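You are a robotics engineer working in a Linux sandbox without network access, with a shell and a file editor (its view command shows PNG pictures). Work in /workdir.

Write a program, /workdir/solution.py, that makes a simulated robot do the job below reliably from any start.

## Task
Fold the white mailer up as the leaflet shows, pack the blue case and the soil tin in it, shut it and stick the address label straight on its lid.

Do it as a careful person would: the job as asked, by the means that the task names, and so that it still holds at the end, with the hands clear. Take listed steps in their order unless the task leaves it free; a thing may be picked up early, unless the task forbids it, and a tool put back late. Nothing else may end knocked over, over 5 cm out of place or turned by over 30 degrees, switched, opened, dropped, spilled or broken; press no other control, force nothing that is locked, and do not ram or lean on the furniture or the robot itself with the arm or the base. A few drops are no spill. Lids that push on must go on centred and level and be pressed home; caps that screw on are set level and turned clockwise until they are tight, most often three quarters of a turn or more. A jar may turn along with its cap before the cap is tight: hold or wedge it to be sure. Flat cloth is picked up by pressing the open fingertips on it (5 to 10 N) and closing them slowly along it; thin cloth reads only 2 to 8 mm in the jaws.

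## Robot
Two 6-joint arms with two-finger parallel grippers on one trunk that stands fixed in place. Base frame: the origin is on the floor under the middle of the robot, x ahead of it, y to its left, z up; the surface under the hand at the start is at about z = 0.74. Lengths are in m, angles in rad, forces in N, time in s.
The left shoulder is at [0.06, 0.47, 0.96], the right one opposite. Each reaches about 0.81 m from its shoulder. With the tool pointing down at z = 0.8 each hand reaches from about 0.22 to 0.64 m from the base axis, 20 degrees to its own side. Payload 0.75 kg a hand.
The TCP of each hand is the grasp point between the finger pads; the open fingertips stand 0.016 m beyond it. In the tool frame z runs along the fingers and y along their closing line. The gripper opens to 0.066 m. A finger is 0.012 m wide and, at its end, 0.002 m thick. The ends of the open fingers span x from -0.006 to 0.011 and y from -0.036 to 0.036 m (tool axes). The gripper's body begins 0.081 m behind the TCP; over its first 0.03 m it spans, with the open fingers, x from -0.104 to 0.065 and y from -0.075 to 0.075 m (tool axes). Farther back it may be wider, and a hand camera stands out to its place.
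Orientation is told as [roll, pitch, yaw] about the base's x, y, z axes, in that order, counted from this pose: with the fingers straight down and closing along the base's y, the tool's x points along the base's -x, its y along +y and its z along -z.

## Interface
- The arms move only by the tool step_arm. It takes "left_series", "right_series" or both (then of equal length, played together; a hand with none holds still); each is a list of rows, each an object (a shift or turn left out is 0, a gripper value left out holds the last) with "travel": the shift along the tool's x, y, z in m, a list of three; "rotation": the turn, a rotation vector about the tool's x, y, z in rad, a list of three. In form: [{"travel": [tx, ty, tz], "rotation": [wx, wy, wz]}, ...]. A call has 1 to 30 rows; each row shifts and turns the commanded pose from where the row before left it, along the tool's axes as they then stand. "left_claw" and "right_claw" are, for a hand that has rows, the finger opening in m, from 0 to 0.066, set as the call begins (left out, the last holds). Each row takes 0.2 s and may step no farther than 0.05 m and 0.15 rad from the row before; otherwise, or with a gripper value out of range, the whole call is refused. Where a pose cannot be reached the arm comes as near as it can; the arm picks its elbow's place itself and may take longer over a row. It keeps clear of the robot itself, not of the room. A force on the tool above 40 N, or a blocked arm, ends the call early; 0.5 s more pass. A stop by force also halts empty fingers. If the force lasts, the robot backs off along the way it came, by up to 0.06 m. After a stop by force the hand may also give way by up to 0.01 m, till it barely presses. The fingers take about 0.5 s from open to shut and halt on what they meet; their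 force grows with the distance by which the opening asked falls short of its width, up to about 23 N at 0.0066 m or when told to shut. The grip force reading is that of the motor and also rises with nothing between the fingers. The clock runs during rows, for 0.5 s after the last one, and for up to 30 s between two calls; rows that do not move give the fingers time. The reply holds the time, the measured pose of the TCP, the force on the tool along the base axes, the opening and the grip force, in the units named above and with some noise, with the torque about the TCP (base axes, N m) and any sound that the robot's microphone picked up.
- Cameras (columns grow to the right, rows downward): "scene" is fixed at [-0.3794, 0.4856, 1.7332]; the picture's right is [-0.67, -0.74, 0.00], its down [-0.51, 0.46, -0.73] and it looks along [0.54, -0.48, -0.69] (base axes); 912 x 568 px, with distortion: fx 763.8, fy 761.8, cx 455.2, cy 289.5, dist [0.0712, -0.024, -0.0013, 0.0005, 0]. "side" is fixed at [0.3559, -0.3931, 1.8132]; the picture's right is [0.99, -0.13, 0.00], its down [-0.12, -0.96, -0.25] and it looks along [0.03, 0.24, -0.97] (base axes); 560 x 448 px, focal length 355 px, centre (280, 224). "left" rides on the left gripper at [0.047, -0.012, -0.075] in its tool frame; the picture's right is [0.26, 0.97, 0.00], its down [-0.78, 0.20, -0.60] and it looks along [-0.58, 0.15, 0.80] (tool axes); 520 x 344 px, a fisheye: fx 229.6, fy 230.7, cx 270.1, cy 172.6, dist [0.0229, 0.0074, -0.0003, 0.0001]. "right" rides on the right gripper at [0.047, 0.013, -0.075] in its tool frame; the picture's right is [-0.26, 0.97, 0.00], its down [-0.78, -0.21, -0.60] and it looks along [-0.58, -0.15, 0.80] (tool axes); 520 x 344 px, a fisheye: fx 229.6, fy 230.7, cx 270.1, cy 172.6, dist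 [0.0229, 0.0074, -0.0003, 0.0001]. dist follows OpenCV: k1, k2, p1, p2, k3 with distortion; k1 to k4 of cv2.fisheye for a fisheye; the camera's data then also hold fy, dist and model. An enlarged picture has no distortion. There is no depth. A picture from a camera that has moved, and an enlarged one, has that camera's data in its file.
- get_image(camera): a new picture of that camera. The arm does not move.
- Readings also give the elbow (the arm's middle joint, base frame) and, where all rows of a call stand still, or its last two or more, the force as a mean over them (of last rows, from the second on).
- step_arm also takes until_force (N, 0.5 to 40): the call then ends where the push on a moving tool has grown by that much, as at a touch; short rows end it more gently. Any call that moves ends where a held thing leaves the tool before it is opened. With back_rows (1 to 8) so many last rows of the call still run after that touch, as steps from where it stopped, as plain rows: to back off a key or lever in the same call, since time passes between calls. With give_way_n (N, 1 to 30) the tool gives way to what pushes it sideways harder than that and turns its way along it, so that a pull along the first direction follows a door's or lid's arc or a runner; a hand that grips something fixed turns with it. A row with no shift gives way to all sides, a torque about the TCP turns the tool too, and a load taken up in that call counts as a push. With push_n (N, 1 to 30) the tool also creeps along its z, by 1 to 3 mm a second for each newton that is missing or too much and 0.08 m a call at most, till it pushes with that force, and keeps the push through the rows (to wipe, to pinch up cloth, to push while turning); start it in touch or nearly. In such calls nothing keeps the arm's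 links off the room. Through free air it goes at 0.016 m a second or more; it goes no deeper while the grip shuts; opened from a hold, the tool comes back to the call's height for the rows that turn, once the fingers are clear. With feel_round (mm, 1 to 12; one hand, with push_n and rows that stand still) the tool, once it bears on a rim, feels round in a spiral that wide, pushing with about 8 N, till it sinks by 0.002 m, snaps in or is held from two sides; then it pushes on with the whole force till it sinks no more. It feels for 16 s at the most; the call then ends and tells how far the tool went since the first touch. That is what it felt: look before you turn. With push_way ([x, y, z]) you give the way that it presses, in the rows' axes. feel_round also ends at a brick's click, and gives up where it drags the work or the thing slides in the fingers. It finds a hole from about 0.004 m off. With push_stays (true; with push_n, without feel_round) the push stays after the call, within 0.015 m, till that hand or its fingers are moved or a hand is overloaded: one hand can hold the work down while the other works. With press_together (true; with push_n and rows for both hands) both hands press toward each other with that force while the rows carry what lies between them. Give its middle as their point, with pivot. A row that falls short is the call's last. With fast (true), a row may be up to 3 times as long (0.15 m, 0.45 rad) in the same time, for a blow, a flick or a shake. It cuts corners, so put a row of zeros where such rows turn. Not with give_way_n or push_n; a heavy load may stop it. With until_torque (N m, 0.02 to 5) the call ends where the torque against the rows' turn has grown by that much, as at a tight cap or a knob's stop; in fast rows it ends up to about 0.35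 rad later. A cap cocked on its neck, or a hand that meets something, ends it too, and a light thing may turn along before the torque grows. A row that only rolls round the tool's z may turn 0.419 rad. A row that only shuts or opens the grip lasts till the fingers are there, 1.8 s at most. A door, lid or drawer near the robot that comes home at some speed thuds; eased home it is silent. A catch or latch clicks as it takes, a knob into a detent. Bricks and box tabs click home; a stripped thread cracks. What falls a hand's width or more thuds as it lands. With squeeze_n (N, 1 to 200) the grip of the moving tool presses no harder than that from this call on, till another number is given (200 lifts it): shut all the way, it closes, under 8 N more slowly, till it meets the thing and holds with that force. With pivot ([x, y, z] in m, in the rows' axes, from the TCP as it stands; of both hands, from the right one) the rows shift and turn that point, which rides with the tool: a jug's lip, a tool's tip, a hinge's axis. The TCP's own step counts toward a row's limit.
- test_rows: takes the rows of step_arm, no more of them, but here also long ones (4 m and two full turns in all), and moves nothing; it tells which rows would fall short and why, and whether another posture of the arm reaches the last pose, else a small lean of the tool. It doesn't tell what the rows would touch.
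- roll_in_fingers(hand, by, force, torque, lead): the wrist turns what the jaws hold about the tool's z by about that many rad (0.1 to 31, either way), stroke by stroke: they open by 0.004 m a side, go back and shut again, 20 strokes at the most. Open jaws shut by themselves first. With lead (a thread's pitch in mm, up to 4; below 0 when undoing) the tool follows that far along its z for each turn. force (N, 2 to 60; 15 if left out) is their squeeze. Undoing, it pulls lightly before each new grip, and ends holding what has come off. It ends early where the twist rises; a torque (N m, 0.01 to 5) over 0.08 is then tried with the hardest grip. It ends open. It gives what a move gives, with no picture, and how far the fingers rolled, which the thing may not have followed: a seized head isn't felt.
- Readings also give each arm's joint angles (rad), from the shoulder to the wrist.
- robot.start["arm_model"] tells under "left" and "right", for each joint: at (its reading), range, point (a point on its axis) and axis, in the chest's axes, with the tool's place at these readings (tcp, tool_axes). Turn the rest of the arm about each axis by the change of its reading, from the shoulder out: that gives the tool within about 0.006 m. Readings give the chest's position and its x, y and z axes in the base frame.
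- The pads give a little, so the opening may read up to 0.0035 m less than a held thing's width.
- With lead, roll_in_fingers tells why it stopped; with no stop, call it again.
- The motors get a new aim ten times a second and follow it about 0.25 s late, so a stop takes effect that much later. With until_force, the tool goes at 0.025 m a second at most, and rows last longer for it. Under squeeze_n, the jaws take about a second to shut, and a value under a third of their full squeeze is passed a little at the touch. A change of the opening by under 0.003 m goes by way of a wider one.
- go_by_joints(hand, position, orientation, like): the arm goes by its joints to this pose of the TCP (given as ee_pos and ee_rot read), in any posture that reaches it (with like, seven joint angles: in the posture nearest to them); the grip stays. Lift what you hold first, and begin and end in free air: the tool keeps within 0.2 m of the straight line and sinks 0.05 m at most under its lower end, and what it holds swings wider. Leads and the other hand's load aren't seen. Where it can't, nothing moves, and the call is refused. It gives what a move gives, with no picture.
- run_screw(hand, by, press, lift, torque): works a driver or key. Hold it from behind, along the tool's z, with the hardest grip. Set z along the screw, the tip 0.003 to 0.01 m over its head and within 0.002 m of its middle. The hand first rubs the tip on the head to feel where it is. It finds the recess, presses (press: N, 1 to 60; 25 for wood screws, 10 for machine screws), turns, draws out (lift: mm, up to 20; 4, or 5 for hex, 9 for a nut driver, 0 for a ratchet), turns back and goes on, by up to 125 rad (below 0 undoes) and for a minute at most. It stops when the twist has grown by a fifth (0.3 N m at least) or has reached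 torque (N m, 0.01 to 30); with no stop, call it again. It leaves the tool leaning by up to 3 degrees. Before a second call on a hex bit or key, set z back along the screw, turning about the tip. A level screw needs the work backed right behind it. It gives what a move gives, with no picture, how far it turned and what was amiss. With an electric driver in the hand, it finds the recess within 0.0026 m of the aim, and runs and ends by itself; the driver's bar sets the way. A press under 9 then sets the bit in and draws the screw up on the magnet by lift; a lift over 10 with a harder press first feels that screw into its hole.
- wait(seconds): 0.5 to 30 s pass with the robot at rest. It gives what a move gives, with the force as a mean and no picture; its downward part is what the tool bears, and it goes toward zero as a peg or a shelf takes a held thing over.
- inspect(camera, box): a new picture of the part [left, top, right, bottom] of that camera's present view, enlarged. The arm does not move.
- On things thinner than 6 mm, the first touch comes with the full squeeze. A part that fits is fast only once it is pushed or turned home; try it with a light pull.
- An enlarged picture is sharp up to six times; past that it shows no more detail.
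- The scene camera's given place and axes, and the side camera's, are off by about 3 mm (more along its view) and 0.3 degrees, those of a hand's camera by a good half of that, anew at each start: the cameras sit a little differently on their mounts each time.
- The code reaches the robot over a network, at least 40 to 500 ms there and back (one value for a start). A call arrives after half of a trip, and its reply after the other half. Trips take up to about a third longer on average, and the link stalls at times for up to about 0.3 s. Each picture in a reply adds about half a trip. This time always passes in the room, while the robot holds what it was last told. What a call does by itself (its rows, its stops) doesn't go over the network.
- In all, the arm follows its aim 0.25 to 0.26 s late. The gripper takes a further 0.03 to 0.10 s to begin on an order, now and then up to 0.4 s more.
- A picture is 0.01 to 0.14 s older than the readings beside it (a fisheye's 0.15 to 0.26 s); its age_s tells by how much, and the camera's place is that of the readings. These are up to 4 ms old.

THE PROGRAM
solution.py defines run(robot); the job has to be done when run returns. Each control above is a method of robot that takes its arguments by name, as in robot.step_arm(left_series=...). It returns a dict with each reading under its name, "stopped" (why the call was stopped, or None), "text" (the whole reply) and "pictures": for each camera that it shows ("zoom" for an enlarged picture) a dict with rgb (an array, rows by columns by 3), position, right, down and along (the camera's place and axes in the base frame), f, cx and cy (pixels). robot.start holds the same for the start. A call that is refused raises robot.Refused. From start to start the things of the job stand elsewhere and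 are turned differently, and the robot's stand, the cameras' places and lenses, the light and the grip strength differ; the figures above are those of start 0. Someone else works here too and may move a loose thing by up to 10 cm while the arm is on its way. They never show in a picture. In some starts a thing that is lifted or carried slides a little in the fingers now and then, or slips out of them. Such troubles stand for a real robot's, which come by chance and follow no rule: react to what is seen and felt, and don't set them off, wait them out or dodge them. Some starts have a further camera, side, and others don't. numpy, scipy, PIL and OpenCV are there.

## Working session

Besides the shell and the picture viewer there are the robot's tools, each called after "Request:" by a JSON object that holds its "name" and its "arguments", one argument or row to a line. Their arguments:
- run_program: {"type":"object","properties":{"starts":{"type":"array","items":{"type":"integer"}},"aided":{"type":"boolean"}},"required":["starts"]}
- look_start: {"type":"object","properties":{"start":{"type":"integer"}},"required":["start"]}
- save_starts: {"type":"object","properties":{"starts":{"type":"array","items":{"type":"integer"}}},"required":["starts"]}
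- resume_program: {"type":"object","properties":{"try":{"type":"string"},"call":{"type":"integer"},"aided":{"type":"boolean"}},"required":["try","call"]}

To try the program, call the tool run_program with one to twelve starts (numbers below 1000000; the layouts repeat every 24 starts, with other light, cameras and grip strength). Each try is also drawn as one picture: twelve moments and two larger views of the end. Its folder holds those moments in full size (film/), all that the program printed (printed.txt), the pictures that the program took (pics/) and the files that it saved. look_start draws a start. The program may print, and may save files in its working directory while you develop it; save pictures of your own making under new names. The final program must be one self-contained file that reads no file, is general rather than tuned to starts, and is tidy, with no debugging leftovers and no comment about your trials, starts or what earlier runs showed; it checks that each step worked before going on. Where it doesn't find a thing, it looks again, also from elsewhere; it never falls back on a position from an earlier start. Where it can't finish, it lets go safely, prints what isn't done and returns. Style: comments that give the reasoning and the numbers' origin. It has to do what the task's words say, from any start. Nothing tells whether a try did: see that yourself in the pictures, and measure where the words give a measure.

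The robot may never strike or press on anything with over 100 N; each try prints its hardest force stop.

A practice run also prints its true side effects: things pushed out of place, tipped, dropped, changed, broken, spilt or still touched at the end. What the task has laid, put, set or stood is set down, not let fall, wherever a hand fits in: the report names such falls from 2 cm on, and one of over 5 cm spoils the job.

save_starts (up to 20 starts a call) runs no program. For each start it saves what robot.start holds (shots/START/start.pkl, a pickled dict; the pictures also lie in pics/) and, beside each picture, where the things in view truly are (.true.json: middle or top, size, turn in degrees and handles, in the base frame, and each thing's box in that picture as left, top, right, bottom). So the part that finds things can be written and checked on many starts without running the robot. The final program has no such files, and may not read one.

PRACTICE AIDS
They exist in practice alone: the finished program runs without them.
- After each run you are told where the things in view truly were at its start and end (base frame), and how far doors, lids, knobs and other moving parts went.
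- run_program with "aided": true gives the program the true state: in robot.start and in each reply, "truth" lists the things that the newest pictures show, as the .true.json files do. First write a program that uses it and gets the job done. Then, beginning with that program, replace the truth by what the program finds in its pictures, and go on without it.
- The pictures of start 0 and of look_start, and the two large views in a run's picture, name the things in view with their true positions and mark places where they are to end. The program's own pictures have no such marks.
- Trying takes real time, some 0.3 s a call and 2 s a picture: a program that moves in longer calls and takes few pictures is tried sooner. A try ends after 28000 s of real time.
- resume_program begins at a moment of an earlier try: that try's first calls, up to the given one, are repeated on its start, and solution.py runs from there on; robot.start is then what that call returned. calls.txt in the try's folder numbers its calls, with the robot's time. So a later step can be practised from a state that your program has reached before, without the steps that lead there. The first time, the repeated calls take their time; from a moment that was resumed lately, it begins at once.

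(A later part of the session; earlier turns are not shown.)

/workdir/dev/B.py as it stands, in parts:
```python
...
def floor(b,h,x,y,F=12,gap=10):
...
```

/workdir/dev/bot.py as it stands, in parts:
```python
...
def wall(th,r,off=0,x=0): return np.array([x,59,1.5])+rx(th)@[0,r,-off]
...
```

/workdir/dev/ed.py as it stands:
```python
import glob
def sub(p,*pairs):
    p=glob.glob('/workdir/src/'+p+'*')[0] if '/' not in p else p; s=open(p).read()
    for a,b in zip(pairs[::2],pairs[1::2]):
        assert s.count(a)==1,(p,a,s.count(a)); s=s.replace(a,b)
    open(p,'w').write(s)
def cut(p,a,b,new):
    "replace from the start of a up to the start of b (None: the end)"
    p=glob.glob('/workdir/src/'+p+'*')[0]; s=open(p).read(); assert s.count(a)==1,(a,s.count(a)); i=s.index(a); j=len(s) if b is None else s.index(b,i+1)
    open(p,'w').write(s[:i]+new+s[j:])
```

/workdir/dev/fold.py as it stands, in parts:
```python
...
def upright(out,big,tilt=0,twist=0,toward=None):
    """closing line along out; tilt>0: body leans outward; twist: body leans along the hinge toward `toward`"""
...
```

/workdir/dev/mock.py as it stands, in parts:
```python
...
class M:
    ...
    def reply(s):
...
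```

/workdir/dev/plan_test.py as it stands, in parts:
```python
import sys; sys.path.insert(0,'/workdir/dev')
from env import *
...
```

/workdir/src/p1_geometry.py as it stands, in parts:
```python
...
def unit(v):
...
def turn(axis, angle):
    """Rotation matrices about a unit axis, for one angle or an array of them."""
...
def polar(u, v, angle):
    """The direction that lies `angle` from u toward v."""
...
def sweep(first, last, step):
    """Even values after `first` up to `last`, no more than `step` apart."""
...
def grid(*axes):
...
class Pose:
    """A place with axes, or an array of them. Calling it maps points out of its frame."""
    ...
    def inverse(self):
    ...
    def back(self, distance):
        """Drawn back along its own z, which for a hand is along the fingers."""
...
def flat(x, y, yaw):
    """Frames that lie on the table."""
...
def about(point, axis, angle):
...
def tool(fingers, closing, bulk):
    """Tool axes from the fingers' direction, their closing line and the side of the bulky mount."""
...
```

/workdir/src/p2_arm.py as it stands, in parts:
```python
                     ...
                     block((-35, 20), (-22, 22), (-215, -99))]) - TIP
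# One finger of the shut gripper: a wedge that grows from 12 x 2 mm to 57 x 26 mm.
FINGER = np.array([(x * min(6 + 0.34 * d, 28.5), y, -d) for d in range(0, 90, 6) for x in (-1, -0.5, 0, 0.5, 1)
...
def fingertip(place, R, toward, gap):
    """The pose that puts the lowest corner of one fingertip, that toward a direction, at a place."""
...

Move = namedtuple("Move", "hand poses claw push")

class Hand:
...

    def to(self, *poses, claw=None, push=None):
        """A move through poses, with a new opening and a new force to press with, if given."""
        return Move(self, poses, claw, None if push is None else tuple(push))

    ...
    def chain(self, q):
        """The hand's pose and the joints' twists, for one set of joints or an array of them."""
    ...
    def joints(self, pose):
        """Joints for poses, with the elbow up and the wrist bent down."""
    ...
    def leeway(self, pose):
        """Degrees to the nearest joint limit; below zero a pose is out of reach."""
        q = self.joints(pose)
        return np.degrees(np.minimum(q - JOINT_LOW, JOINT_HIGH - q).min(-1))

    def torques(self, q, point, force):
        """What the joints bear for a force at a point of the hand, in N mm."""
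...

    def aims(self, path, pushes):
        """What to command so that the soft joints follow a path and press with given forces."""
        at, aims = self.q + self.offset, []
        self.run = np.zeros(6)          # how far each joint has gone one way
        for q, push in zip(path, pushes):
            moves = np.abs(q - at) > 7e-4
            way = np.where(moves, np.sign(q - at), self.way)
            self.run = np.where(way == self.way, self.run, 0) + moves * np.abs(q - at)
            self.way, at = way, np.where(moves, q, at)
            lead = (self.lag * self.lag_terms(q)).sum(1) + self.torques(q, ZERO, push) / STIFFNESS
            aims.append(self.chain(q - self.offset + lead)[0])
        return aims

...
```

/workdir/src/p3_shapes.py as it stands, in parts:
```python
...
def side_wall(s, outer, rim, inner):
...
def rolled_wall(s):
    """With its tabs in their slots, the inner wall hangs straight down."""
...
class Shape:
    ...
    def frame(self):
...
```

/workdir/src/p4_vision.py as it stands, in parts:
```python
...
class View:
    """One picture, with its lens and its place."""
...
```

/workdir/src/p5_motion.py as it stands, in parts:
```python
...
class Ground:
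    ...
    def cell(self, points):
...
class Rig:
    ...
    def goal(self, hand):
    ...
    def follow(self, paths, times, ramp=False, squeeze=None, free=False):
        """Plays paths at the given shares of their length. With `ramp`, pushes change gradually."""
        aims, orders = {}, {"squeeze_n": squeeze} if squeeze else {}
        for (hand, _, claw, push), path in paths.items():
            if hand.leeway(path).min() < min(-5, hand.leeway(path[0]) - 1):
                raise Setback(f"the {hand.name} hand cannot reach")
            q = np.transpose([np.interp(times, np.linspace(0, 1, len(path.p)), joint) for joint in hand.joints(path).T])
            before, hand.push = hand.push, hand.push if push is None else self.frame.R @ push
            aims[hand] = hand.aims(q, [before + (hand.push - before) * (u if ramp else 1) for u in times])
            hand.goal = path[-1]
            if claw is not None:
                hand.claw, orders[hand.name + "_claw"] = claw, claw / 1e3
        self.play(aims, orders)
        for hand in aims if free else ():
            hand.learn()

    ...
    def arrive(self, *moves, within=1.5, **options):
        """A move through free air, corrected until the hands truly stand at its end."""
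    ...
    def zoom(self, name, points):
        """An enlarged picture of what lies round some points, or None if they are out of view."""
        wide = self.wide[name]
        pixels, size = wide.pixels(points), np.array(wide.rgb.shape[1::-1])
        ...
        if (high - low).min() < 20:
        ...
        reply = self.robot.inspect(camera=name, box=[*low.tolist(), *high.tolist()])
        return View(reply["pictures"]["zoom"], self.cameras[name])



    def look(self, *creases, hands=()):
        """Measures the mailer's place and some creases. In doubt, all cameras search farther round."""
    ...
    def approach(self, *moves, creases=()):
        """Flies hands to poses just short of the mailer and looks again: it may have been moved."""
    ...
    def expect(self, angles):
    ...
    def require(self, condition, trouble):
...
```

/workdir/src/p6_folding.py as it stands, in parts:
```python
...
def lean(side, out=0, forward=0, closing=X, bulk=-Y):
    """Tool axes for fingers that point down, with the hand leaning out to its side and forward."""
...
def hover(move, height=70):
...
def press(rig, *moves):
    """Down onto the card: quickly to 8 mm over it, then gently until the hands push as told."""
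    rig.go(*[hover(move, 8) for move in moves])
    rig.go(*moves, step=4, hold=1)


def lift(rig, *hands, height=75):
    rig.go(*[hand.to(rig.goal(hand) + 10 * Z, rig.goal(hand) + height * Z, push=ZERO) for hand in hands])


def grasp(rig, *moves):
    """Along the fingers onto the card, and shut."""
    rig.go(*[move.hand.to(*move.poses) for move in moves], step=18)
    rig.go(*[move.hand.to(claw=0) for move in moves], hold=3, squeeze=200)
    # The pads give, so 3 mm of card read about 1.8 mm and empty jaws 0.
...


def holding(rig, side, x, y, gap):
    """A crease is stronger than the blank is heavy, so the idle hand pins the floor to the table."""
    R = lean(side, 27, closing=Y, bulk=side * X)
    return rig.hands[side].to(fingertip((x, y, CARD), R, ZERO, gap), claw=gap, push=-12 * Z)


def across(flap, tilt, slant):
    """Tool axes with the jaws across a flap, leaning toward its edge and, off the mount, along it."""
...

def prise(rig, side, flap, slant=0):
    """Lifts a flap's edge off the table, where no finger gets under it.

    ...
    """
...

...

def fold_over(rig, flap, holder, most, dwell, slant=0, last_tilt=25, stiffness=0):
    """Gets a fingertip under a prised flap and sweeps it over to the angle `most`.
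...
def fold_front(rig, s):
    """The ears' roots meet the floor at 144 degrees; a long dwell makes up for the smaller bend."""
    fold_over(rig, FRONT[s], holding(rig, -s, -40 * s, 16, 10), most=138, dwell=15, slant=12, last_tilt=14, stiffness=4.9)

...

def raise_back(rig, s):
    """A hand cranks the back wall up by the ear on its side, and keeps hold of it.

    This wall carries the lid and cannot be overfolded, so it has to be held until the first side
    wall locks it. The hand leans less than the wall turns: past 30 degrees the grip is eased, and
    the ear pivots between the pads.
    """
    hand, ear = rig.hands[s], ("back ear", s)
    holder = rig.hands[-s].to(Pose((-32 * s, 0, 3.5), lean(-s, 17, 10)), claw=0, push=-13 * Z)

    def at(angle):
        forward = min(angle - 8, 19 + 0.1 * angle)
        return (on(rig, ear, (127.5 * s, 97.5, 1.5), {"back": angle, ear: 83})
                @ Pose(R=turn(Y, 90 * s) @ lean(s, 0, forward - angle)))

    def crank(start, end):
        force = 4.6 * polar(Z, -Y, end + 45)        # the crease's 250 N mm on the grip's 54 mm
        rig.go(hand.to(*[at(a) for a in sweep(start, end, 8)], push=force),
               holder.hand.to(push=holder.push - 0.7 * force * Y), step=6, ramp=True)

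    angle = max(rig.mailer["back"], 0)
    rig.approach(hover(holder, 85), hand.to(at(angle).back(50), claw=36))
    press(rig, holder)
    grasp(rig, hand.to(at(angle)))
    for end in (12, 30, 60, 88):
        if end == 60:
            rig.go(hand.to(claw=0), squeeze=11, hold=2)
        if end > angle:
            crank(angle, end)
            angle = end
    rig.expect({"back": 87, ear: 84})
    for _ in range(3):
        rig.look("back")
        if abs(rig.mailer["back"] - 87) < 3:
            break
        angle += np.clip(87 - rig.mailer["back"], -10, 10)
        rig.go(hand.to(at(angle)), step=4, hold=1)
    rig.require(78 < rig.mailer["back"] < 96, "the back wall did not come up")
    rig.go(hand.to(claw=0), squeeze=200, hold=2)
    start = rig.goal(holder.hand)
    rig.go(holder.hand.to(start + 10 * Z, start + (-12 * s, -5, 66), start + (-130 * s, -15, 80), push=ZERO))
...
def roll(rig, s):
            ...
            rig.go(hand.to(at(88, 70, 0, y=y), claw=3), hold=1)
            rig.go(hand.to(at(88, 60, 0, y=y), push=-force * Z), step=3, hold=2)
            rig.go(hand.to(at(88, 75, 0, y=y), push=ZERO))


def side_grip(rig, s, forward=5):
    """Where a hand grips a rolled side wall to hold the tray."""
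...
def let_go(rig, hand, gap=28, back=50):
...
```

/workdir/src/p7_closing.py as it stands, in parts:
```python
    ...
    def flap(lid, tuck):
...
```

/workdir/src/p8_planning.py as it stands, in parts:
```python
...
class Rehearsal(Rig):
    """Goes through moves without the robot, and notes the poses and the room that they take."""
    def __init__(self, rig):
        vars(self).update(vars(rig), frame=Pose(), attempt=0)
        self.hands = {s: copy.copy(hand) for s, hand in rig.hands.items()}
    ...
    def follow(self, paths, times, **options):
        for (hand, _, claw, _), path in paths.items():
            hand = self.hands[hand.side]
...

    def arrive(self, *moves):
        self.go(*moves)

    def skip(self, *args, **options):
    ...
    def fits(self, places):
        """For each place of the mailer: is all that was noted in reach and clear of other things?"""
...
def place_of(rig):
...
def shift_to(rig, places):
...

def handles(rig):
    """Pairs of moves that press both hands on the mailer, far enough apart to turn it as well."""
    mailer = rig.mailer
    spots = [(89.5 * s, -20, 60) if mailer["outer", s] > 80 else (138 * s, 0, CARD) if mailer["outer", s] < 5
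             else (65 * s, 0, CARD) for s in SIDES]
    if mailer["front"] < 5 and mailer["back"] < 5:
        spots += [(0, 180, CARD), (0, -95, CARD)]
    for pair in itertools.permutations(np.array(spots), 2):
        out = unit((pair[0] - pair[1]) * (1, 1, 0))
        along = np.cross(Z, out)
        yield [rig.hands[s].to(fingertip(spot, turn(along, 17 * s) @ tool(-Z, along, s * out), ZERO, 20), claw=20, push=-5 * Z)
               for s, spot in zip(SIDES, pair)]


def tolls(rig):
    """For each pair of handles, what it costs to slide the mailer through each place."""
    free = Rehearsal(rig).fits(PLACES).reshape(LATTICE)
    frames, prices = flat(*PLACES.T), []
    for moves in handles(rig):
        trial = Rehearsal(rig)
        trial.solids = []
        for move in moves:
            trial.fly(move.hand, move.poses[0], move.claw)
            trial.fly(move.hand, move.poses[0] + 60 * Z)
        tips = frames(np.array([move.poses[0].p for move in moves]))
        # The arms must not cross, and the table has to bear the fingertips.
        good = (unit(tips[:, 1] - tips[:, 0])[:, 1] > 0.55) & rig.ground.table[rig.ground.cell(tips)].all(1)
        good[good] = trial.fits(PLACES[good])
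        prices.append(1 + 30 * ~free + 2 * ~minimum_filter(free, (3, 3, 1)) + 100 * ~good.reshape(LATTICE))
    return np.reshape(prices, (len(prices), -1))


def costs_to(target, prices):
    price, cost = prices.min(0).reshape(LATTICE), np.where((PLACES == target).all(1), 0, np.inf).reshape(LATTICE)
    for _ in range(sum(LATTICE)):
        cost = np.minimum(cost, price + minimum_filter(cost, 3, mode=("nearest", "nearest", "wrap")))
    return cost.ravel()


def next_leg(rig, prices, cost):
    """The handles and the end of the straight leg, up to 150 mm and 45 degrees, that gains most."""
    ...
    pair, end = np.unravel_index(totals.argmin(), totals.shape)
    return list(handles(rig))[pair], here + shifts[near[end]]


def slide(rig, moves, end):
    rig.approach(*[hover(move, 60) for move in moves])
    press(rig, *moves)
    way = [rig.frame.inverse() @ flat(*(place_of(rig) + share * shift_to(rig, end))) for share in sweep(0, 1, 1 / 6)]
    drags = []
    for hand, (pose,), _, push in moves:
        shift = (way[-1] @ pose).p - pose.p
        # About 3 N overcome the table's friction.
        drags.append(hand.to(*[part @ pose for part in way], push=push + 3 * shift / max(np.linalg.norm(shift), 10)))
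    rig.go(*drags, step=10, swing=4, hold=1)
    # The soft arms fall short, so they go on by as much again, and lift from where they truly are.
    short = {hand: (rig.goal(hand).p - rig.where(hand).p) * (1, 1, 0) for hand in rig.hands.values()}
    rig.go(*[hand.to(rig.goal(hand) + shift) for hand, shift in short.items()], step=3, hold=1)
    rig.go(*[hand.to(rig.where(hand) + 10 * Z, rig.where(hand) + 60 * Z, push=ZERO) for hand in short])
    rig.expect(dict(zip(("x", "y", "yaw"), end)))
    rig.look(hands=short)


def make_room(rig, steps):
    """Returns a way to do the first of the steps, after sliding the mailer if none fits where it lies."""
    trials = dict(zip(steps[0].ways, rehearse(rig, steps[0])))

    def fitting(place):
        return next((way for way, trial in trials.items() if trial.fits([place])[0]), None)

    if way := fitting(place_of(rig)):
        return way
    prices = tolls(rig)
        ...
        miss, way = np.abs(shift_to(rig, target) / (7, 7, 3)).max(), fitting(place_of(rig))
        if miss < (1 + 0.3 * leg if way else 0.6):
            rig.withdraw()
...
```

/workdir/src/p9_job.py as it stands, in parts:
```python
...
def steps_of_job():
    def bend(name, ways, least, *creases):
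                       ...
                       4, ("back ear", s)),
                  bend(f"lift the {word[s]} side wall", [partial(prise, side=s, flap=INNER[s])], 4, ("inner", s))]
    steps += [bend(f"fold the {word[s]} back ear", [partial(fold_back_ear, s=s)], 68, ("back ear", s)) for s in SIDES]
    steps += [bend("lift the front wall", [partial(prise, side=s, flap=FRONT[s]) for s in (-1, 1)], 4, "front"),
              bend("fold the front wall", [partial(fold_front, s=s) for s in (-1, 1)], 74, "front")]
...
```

```bash
cd /workdir; cp -r src /tmp/src_079; cat > /tmp/e.py <<'E'
import sys; sys.path.insert(0,'/workdir/dev')
from ed import *
sub('p2','''Move = namedtuple("Move", "hand poses claw push")''','''Move = namedtuple("Move", "hand poses claw push contact")''',
'''    def to(self, *poses, claw=None, push=None):
        """A move through poses, with a new opening and a new force to press with, if given."""
        return Move(self, poses, claw, None if push is None else tuple(push))''',
'''    def to(self, *poses, claw=None, push=None, contact=ZERO):
        """A move through poses; if given, with a new opening, and a new force at a point of the hand."""
        return Move(self, poses, claw, None if push is None else tuple(push), tuple(contact))''',
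'''        """Degrees to the nearest joint limit; below zero a pose is out of reach."""
        q = self.joints(pose)
        return np.degrees(np.minimum(q - JOINT_LOW, JOINT_HIGH - q).min(-1))''',
'''        """Degrees to the nearest joint limit, or like room to the robot's plate; below zero is out of reach."""
        q = self.joints(pose)
        # The robot keeps off its plate by the pose that it reads. test_rows puts that limit at
        # x = 168 and z = 100; 10 mm are added.
        corners = self.chain(q - self.offset)[0](BULK)
        room = np.maximum(corners[..., 0] - 178, corners[..., 2] - 110).min(-1)
        return np.minimum(np.degrees(np.minimum(q - JOINT_LOW, JOINT_HIGH - q).min(-1)), room / 2)''',
'''    def aims(self, path, pushes):''','''    def aims(self, path, pushes, contact):''',
'''self.torques(q, ZERO, push) / STIFFNESS''','''self.torques(q, contact, push) / STIFFNESS''',
'''# One finger of''','''BULK = np.r_[grid([-110], [-26, 26], [-137, -115, -94]), grid([-20, 25], [-76, 76], [-73]), [(66, 0, -71)]] - TIP
# One finger of''')
sub('p5','for (hand, _, claw, push), path in paths.items():','for (hand, _, claw, push, contact), path in paths.items():',
'''(u if ramp else 1) for u in times])''','''(u if ramp else 1) for u in times], contact)''',
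'''        return View(reply["pictures"]["zoom"], self.cameras[name])



''','''        return View(reply["pictures"]["zoom"], self.cameras[name])

''')
sub('p6','''    rig.go(*moves, step=4, hold=1)


def lift''','''    rig.go(*moves, step=4, hold=1)
    # Where the card lies lower than reckoned, a hand has spent some of its push on the way there.
    sunk = {move.hand: rig.goal(move.hand).p[2] - rig.where(move.hand).p[2] for move in moves if move.push}
    if max(sunk.values(), default=0) > 1.5:
        rig.go(*[hand.to(rig.goal(hand) + -depth * Z) for hand, depth in sunk.items() if depth > 0], hold=1)


def lift''',
'''    rig.go(*[move.hand.to(*move.poses) for move in moves], step=18)
''','''    rig.arrive(*[move.hand.to(*move.poses) for move in moves], step=18, within=3)
''',
'''def holding(rig, side, x, y, gap):''','''def holding(rig, side, x, y, gap, force=12):''','push=-12 * Z)\n\n\ndef across','push=-force * Z)\n\n\ndef across',
'holding(rig, -s, -40 * s, 16, 10), most=138','holding(rig, -s, -40 * s, 16, 10, 18), most=138')
cut('p6','def prise(','def fold_over(','''def prise(rig, side, flap, slant=0, pinch=6.5):
    """Lifts a flap's edge off the table, where no finger gets under it.

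    One fingertip presses just inside the crease. The other pinches the 3 mm edge against it, and
    the hand tips over the pressing one. A tilt of 2.8 degrees over the 68 mm between the tips lets
    the second just touch the table; further tries vary it. A stiffer crease needs a harder `pinch`,
    and the first tip has to press harder still, or it slides. The flap comes to rest about 10 mm up.
    """
    hand = rig.hands[side]
    tilt, pinch = 2.8 + (0, -0.5, 0.6, -1)[rig.attempt % 4], pinch + rig.attempt
    heel = flap.hinge + (flap.length - 63) * flap.out + 1.5 * Z

    def at(gap, raised=0):
        return fingertip(heel, across(flap, tilt - raised, slant * raised / 36), -flap.out, gap)

    pressing = partial(hand.to, push=-(3.5 + 1.15 * pinch) * Z, contact=at(62).inverse()(heel))
    rig.approach(hand.to(at(66) + 40 * Z, claw=66))
    rig.go(hand.to(at(66) + 4 * Z), step=12)
    rig.go(pressing(at(66)), step=2, hold=1)
    rig.go(pressing(at(57), claw=40), step=2, hold=4, squeeze=pinch)
    rig.go(pressing(*[at(57, raised) for raised in sweep(0, 36, 6)]))
    caught = hand.gap > 46
    rig.go(hand.to(at(57, 36) + 3 * Z, claw=min(hand.gap + 8, 66), push=ZERO), hold=1, squeeze=200)
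    rig.go(hand.to(at(57, 36).back(25) + 13 * Z, at(66) + 55 * Z), step=15)
    rig.require(caught, "the edge slipped from the fingertip")
    rig.expect({flap.name: 10})


''')
cut('p6','def raise_back(','def side_grip(','''def raise_back(rig, s):
    """A hand cranks the back wall up by the ear on its side, and keeps hold of it.

    This wall carries the lid and cannot be overfolded, so it has to be held until the first side
    wall locks it. Up to 45 degrees the hand turns with the wall. Then it would meet the robot, so
    the grip is eased and the ear pivots between the pads.
    """
    hand, ear = rig.hands[s], ("back ear", s)
    holder = rig.hands[-s].to(Pose((-32 * s, 0, 3.5), lean(-s, 17, 10)), claw=0, push=-17 * Z)

    def at(angle):
        forward = np.interp(angle, (0, 45, 88), (-8, 37, 25))
        return (on(rig, ear, (127.5 * s, 97.5, 1.5), {"back": angle, ear: 83})
                @ Pose(R=turn(Y, 90 * s) @ lean(s, 0, forward - angle)))

    def crank(start, end, force):
        force = force * polar(Z, -Y, end + 45)
        rig.go(hand.to(*[at(a) for a in sweep(start, end, 8)], push=force),
               holder.hand.to(push=holder.push - 0.7 * force * Y), step=6, ramp=True)

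    angle = np.clip(rig.mailer["back"], 0, 60)
    rig.approach(hover(holder, 85), hand.to(at(angle).back(50), claw=36))
    press(rig, holder)
    grasp(rig, hand.to(at(angle)))
    # The crease's 350 N mm act on a lever of 54 mm; while the grip is rigid, it bears a third of them.
    for end, force in ((12, 4.4), (45, 4.4), (66, 6.5), (88, 5.5)):
        if end == 66:
            rig.go(hand.to(claw=0), squeeze=11, hold=2)
        if end > angle:
            crank(angle, end, force)
            angle = end
    rig.expect({"back": 87, ear: 84})
    for _ in range(4):
        rig.look("back")
        if abs(rig.mailer["back"] - 87) < 3:
            break
        angle += np.clip(87 - rig.mailer["back"], -8, 8)
        rig.go(hand.to(at(angle)), step=4, hold=1)
    rig.require(78 < rig.mailer["back"] < 96, "the back wall did not come up")
    # The hand stays where it truly is, or it would drag the mailer off when the other lets go.
    rig.go(hand.to(Pose(rig.where(hand).p, rig.goal(hand).R), claw=0), squeeze=200, hold=2)
    start = rig.goal(holder.hand)
    rig.go(holder.hand.to(start + 10 * Z, start + (-12 * s, -5, 66), start + (-130 * s, -15, 80), push=ZERO),
           hand.to(push=-6 * Z), ramp=True)
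    # Turned in a little, the ear no longer pivots.
    rig.go(hand.to(about(np.array([90 * s, 59, 0]), Z, -12 * s) @ rig.goal(hand)), hold=2)
    rig.expect({ear: 95})
    rig.look()


def roll(rig, s):
    """Rolls a side wall up, over the ears and down again, until its two tabs click into the floor.

    A first sweep with the outer fingertip bends all three creases. In a second, the inner one
    hooks the wall's edge and draws it down while the outer finger backs the wall, and the jaws
    squeeze it upright low down, where they have the most leverage.
    """
    hand, clicks = rig.hands[s], rig.clicks

    def at(x, z, out, toward=0, gap=0, y=-18):
        return fingertip((s * x, y, z), lean(s, out, max(5, 14 + y / 2)), toward * s * X, gap)

    def outer(gap, out, *places, push=None):
        return hand.to(*[at(x, z, out, 1, gap) for x, z in places], claw=gap, push=push)

    def inner(gap, out, *places):
        return hand.to(*[at(x, z, out, -1, gap) for x, z in places], claw=gap)

    def first_sweep():
        rig.approach(outer(50, 10, (223, 80)))
        press(rig, outer(50, 10, (223, 1.5)))
        rig.go(outer(50, 10, (210, 2), (203, 18), (194, 30), (178, 50)), step=9)
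        rig.go(outer(50, 10, (158, 66), (130, 77), (102, 81)), step=12)
        # Of the two creases at the top only the weaker would give, unless the push comes close to
        # them: there the lower one has half as much leverage again.
        rig.go(outer(60, 20, (88, 79), (79, 74), (73, 66), push=(-2 * s, 0, -3)), step=6, hold=4, ramp=True)
        rig.go(outer(60, 20, (85, 95), (115, 135), (200, 140), push=ZERO))
        rig.go(inner(66, 20, (160, 125), (155, 82)))
        rig.go(inner(66, 20, (120, 85), (85, 88), (62, 84), (50, 74)), step=12)

    def gather():
        """A wall that has sprung open again is only pushed back upright."""
        rig.approach(outer(66, 30, (160, 100)))
        rig.go(outer(66, 30, (160, 45)))
        rig.go(outer(66, 30, (100, 45)), step=10)

    def tuck_in():
        for gap, out, x, z in ((58, 18, 46, 60), (52, 12, 48, 46), (44, 5, 55, 33), (38, 0, 59, 20), (32, 0, 65, 12)):
            rig.go(inner(gap, out, (x, z)), step=7)
        rig.go(hand.to(at(88, 13, 0), claw=0), step=3, hold=2, squeeze=200)
        rig.expect({**rolled_wall(s), ("front ear", s): 90, ("back ear", s): 90, "front": 84})
        # Under a lighter squeeze the fingers wipe the inner wall down, so that the tabs catch in the slots.
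        rig.go(hand.to(claw=0), squeeze=13, hold=1)
        rig.go(hand.to(at(89, 7, 0), push=-17 * Z), step=1, hold=2, ramp=True)
        rig.go(hand.to(at(89, 9, 0), claw=14, push=ZERO), hold=2, squeeze=200)
        rig.go(hand.to(at(89.5, 72, 0), claw=22), step=25)

    for attempt in range(3):
        (gather if attempt or rig.mailer["inner", s] > 50 else first_sweep)()
        tuck_in()
        for y, force in ((-18, 10), (-31, 14), (15, 14)):
            if rig.clicks < clicks + (1 if y == -18 else 2) and (y == -18 or rig.clicks > clicks or attempt):
                rig.go(hand.to(at(88, 70, 0, y=y), claw=3), hold=1)
                rig.go(hand.to(at(88, 60, 0, y=y), push=-force * Z), step=3, hold=2)
                rig.go(hand.to(at(88, 75, 0, y=y), push=ZERO))
        if rig.clicks > clicks:
            return
        rig.expect(side_wall(s, 52, 33, 73))


''')
sub('p6','''        for y, force in ((-18, 10), (-31, 14), (15, 14)):
            if rig.clicks < clicks + (1 if y == -18 else 2) and (y == -18 or rig.clicks > clicks or attempt):
''','''        for y, force in ((-18, 10), (-31, 14), (15, 14)):
            if rig.clicks < clicks + 2:
''','''        rig.expect(side_wall(s, 52, 33, 73))
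''','''        rig.expect(side_wall(s, 52, 33, 73))
    rig.expect(rolled_wall(s))
''')
sub('p8','for (hand, _, claw, _), path in paths.items():','for (hand, _, claw, *_), path in paths.items():',
'''    def arrive(self, *moves):
        self.go(*moves)
''','''    def arrive(self, *moves, within=0, **options):
        self.go(*moves, **options)

    def where(self, hand):
        return self.goal(hand)
''','''frame=Pose(), attempt=0)''','''frame=Pose(), attempt=0)''')
cut('p8','def handles(','def costs_to(','''def handles(rig):
    """The ways to take hold of the mailer: one hand grips what stands up, or else two press on it."""
    mailer, grips = rig.mailer, []
    for s in SIDES if mailer["lid"] < 12 else ():
        if mailer["outer", s] > 80:
            grips.append(side_grip(rig, s, forward=15).poses[0])
        elif mailer["outer", s] < 12 and mailer["back ear", s] > 68 and mailer["back"] < 60:
            place = on(rig, ("back ear", s), (127.5 * s, 90, 1.5)).p
            grips += [Pose(place, tool(-Z, X, bulk)) for bulk in ((-Y, Y) if mailer["back"] < 12 else (-Y,))]
    if grips:
        return [[hand.to(grip, claw=28)] for grip in grips for hand in rig.hands.values()]
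    # Fingertips hold little better than the table does, so they press far out.
    spots = [(89.5 * s, -35, 60) if mailer["outer", s] > 80 else (143 * s, 0, CARD) if mailer["outer", s] < 12
             else (65 * s, 0, CARD) for s in SIDES]
    if mailer["front"] < 5 and mailer["back"] < 5:
        spots += [(0, 262, CARD), (0, 190, CARD), (0, -92, CARD)]
    pairs = []
    for pair in itertools.permutations(np.array(spots), 2):
        out = (pair[0] - pair[1]) * (1, 1, 0)
        if np.linalg.norm(out) > 120:
            along = np.cross(Z, unit(out))
            pairs.append([rig.hands[s].to(fingertip(spot, turn(along, 17 * s) @ tool(-Z, along, s * out), ZERO, 20),
                                          claw=20, push=-10 * Z) for s, spot in zip(SIDES, pair)])
    return pairs


def tolls(rig):
    """For each way to hold the mailer, what it costs to slide it through each place."""
    free = Rehearsal(rig).fits(PLACES).reshape(LATTICE)
    frames, prices = flat(*PLACES.T), []
    for moves in handles(rig):
        trial = Rehearsal(rig)
        trial.solids = []
        for move in moves:
            trial.fly(move.hand, move.poses[0], move.claw)
            trial.fly(move.hand, move.poses[0] + 60 * Z)
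        tips = frames(np.array([move.poses[0].p for move in moves]))
        # The table has to bear the fingertips, and the arms must not cross.
        good = rig.ground.table[rig.ground.cell(tips)].all(1)
        if len(moves) > 1:
            good &= unit(tips[:, 1] - tips[:, 0])[:, 1] > 0.55
        else:
            good &= moves[0].hand.side * tips[:, 0, 1] < 60
        good[good] = trial.fits(PLACES[good])
        # Pressing where the far end of the blank is free to lag behind turns it less well.
        slip = 0.5 * any(0 < move.poses[0].p[1] - 150 < 80 for move in moves)
        prices.append(1 + slip + 30 * ~free + 2 * ~minimum_filter(free, (3, 3, 1)) + 100 * ~good.reshape(LATTICE))
    return np.reshape(prices, (len(prices), -1))


''')
sub('p8','return list(handles(rig))[pair], here','return handles(rig)[pair], here',
'''        if miss < (1 + 0.3 * leg if way else 0.6):''','''        if miss < (2 + 0.3 * leg if way else 0.6):''')
cut('p8','def slide(','def make_room(','''def slide(rig, moves, end):
    hands = [move.hand for move in moves]
    rig.approach(*[hover(move, 60) for move in moves])
    way = [rig.frame.inverse() @ flat(*(place_of(rig) + share * shift_to(rig, end))) for share in sweep(0, 1, 1 / 6)]
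    if len(moves) == 1:
        grasp(rig, *moves)
        rig.arrive(hands[0].to(*[part @ moves[0].poses[0] + Z for part in way]), step=15, swing=5, within=3)
        let_go(rig, hands[0], back=60)
    else:
        press(rig, *moves)
        drags = []
        for move in moves:
            pose = rig.goal(move.hand)
            shift = (way[-1] @ pose).p - pose.p
            # The table's friction is about half of the push.
            drags.append(move.hand.to(*[part @ pose for part in way],
                                      push=move.push + 5 * shift / max(np.linalg.norm(shift), 10)))
        rig.go(*drags, step=10, swing=4, hold=1)
        # The soft arms fall short, so they go on by as much again, and lift from where they truly are.
        rig.go(*[hand.to(rig.goal(hand) + (rig.goal(hand).p - rig.where(hand).p) * (1, 1, 0)) for hand in hands],
               step=3, hold=1)
        rig.go(*[hand.to(rig.where(hand) + 10 * Z, rig.where(hand) + 60 * Z, push=ZERO) for hand in hands])
    rig.expect(dict(zip(("x", "y", "yaw"), end)))
    rig.look(hands=hands)


''')
sub('p9','''                  bend(f"lift the {word[s]} side wall", [partial(prise, side=s, flap=INNER[s])], 4, ("inner", s))]
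    steps += [bend(f"fold the {word[s]} back ear", [partial(fold_back_ear, s=s)], 68, ("back ear", s)) for s in SIDES]
''','''                  bend(f"lift the {word[s]} side wall", [partial(prise, side=s, flap=INNER[s])], 4, ("inner", s)),
                  bend(f"fold the {word[s]} back ear", [partial(fold_back_ear, s=s)], 68, ("back ear", s))]
''','flap=FRONT[s]) for s in (-1, 1)], 4','flap=FRONT[s], pinch=12) for s in (-1, 1)], 4')
E
python /tmp/e.py; (python dev/plan_test.py 0 1 2 3 4 5 6 7 8 9 10 11 > /tmp/p1.txt 2>&1 &  python dev/plan_test.py 12 13 14 15 16 17 18 19 20 21 22 23 > /tmp/p2.txt 2>&1; wait); cat /tmp/p1.txt /tmp/p2.txt | cut -c1-420
```

```text
0: [439 -110 46] |0 >[440 -110 40] >[440 -140 10] >[400 -110 -30] >[390 -100 -40] >[370 -70 -70] >[340 -70 -100] |3 >[290 -120 -90] w3 |6 >[360 -60 -110] >[380 -60 -90] w6 |10 >[330 -90 -100] >[320 -100 -90] w10 |11 >[400 40 -100] |19 >[330 -40 -90] 19s
1: [341 -37 -111] |3 >[360 30 -130] >[350 40 -130] |9 >[350 -80 -90] w10 |11 >[400 40 -100] |19 >[340 -30 -100] 14s
2: [312 -183 -88] w3 |4 >[350 -90 -70] w6 w7 |8 >[330 -100 -90] |10 >[330 -140 -90] w10 |11 >[410 -30 -110] |15 >[390 -50 -80] |20 >[360 -10 -90] 15s
3: [341 -35 -88] |3 >[360 40 -110] |9 >[400 50 -100] |11 >[400 -30 -80] |20 >[370 0 -90] 11s
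4: [388 128 -88] |0 >[330 -10 -70] w6 |7 >[380 90 -100] |11 >[400 -30 -80] |20 >[370 0 -90] 10s
5: [269 -142 -84] |0 COST169 >[290 -130 -90] >[300 -110 -90] w3 |6 >[360 -70 -80] w6 w7 w10 |11 >[370 30 -100] |17 >[400 0 -80] 11s
6: [351 -84 -96] |3 >[350 -10 -70] w6 w7 |8 >[370 -80 -90] w10 |11 >[400 40 -100] |19 >[340 -30 -100] 9s
7: [323 -4 -65] |0 >[350 0 -60] >[340 0 -70] >[320 0 -90] |6 >[390 -20 -80] w7 w10 |11 >[400 40 -100] 11s
8: [387 -114 -110] |2 >[300 -110 -90] w3 |6 >[380 -90 -90] w6 w10 |11 >[400 30 -100] |18 >[330 -30 -90] 10s
9: [374 -111 -127] |2 >[370 -110 -120] >[350 -100 -120] >[340 -100 -110] >[300 -110 -90] w3 |6 >[380 -90 -90] w6 w10 |11 >[400 40 -100] |19 >[340 -30 -90] 11s
10: [341 10 -82] |0 >[330 -10 -70] w6 |7 >[390 -20 -80] w7 w10 |11 >[400 40 -100] 10s
11: [365 -39 -108] |0 >[350 -30 -90] >[320 0 -90] |6 >[360 -30 -80] w6 w7 w10 |11 >[400 40 -100] 10s
12: [407 -28 160] |0 >[410 10 200] >[410 10 -150] >[400 10 -140] >[370 10 -110] >[330 -10 -70] w6 |7 >[360 20 -100] |11 >[400 -30 -80] |20 >[370 0 -90] 15s
13: [303 80 -92] |0 >[290 100 -90] w0 |6 >[320 130 -90] >[340 160 -120] >[340 170 -120] >[350 180 -130] |9 >[330 130 -100] >[330 90 -90] |11 >[320 -60 -90] >[320 -120 -90] |17 >[330 30 -90] >[380 40 -70] 20s
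14: [324 5 -89] |6 >[390 -20 -80] w7 w10 |11 >[400 40 -100] 8s
15: [391 154 -76] |0 >[330 10 -80] >[320 0 -90] |6 >[360 -20 -80] w6 w7 w10 |11 >[400 40 -100] 12s
16: [481 73 81] w0 |1 >[490 60 80] >[470 10 60] >[460 0 50] >[450 -10 40] >[420 -40 10] >[420 -50 0] >[420 -50 -10] >[410 -30 -30] >[400 -20 -40] >[370 10 -70] w6 w7 |8 >[370 30 -100] |11 >[400 -30 -80] |20 >[370 0 -90] 12s
17: [307 -110 -64] |0 COST207 >[320 -110 -80] >[330 -150 -90] w3 |4 >[330 -100 -70] w6 |7 >[330 -100 -90] >[350 -90 -110] |9 >[320 -130 -90] w10 |11 >[440 10 -110] |15 >[390 -50 -80] |20 >[360 -10 -90] 17s
18: [365 -123 -95] |3 >[360 -120 -90] >[290 -120 -90] w3 |6 >[370 -90 -80] w6 w7 w10 |11 >[400 20 -100] |18 >[330 -20 -90] 8s
19: [366 -39 -83] |0 >[350 -30 -80] >[320 0 -90] |6 >[360 20 -100] |11 >[400 -30 -80] |20 >[370 0 -90] 11s
20: [340 -15 -93] |3 >[360 10 -80] w7 |10 >[360 20 -100] |11 >[400 -30 -80] |20 >[370 0 -90] 9s
21: [364 9 -115] |0 >[350 10 -120] >[340 10 -110] >[320 0 -90] |6 >[360 -20 -80] w6 w7 w10 |11 >[400 40 -100] 10s
22: [337 -50 -67] |0 >[320 -40 -80] >[320 -10 -80] |6 >[360 -40 -80] w6 w7 w10 |11 >[400 40 -100] 11s
23: [322 -27 -114] |0 >[330 -10 -70] w6 |7 >[380 -30 -100] |10 >[360 -60 -80] w10 |11 >[400 40 -100] |19 >[340 -30 -100] 17s
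```

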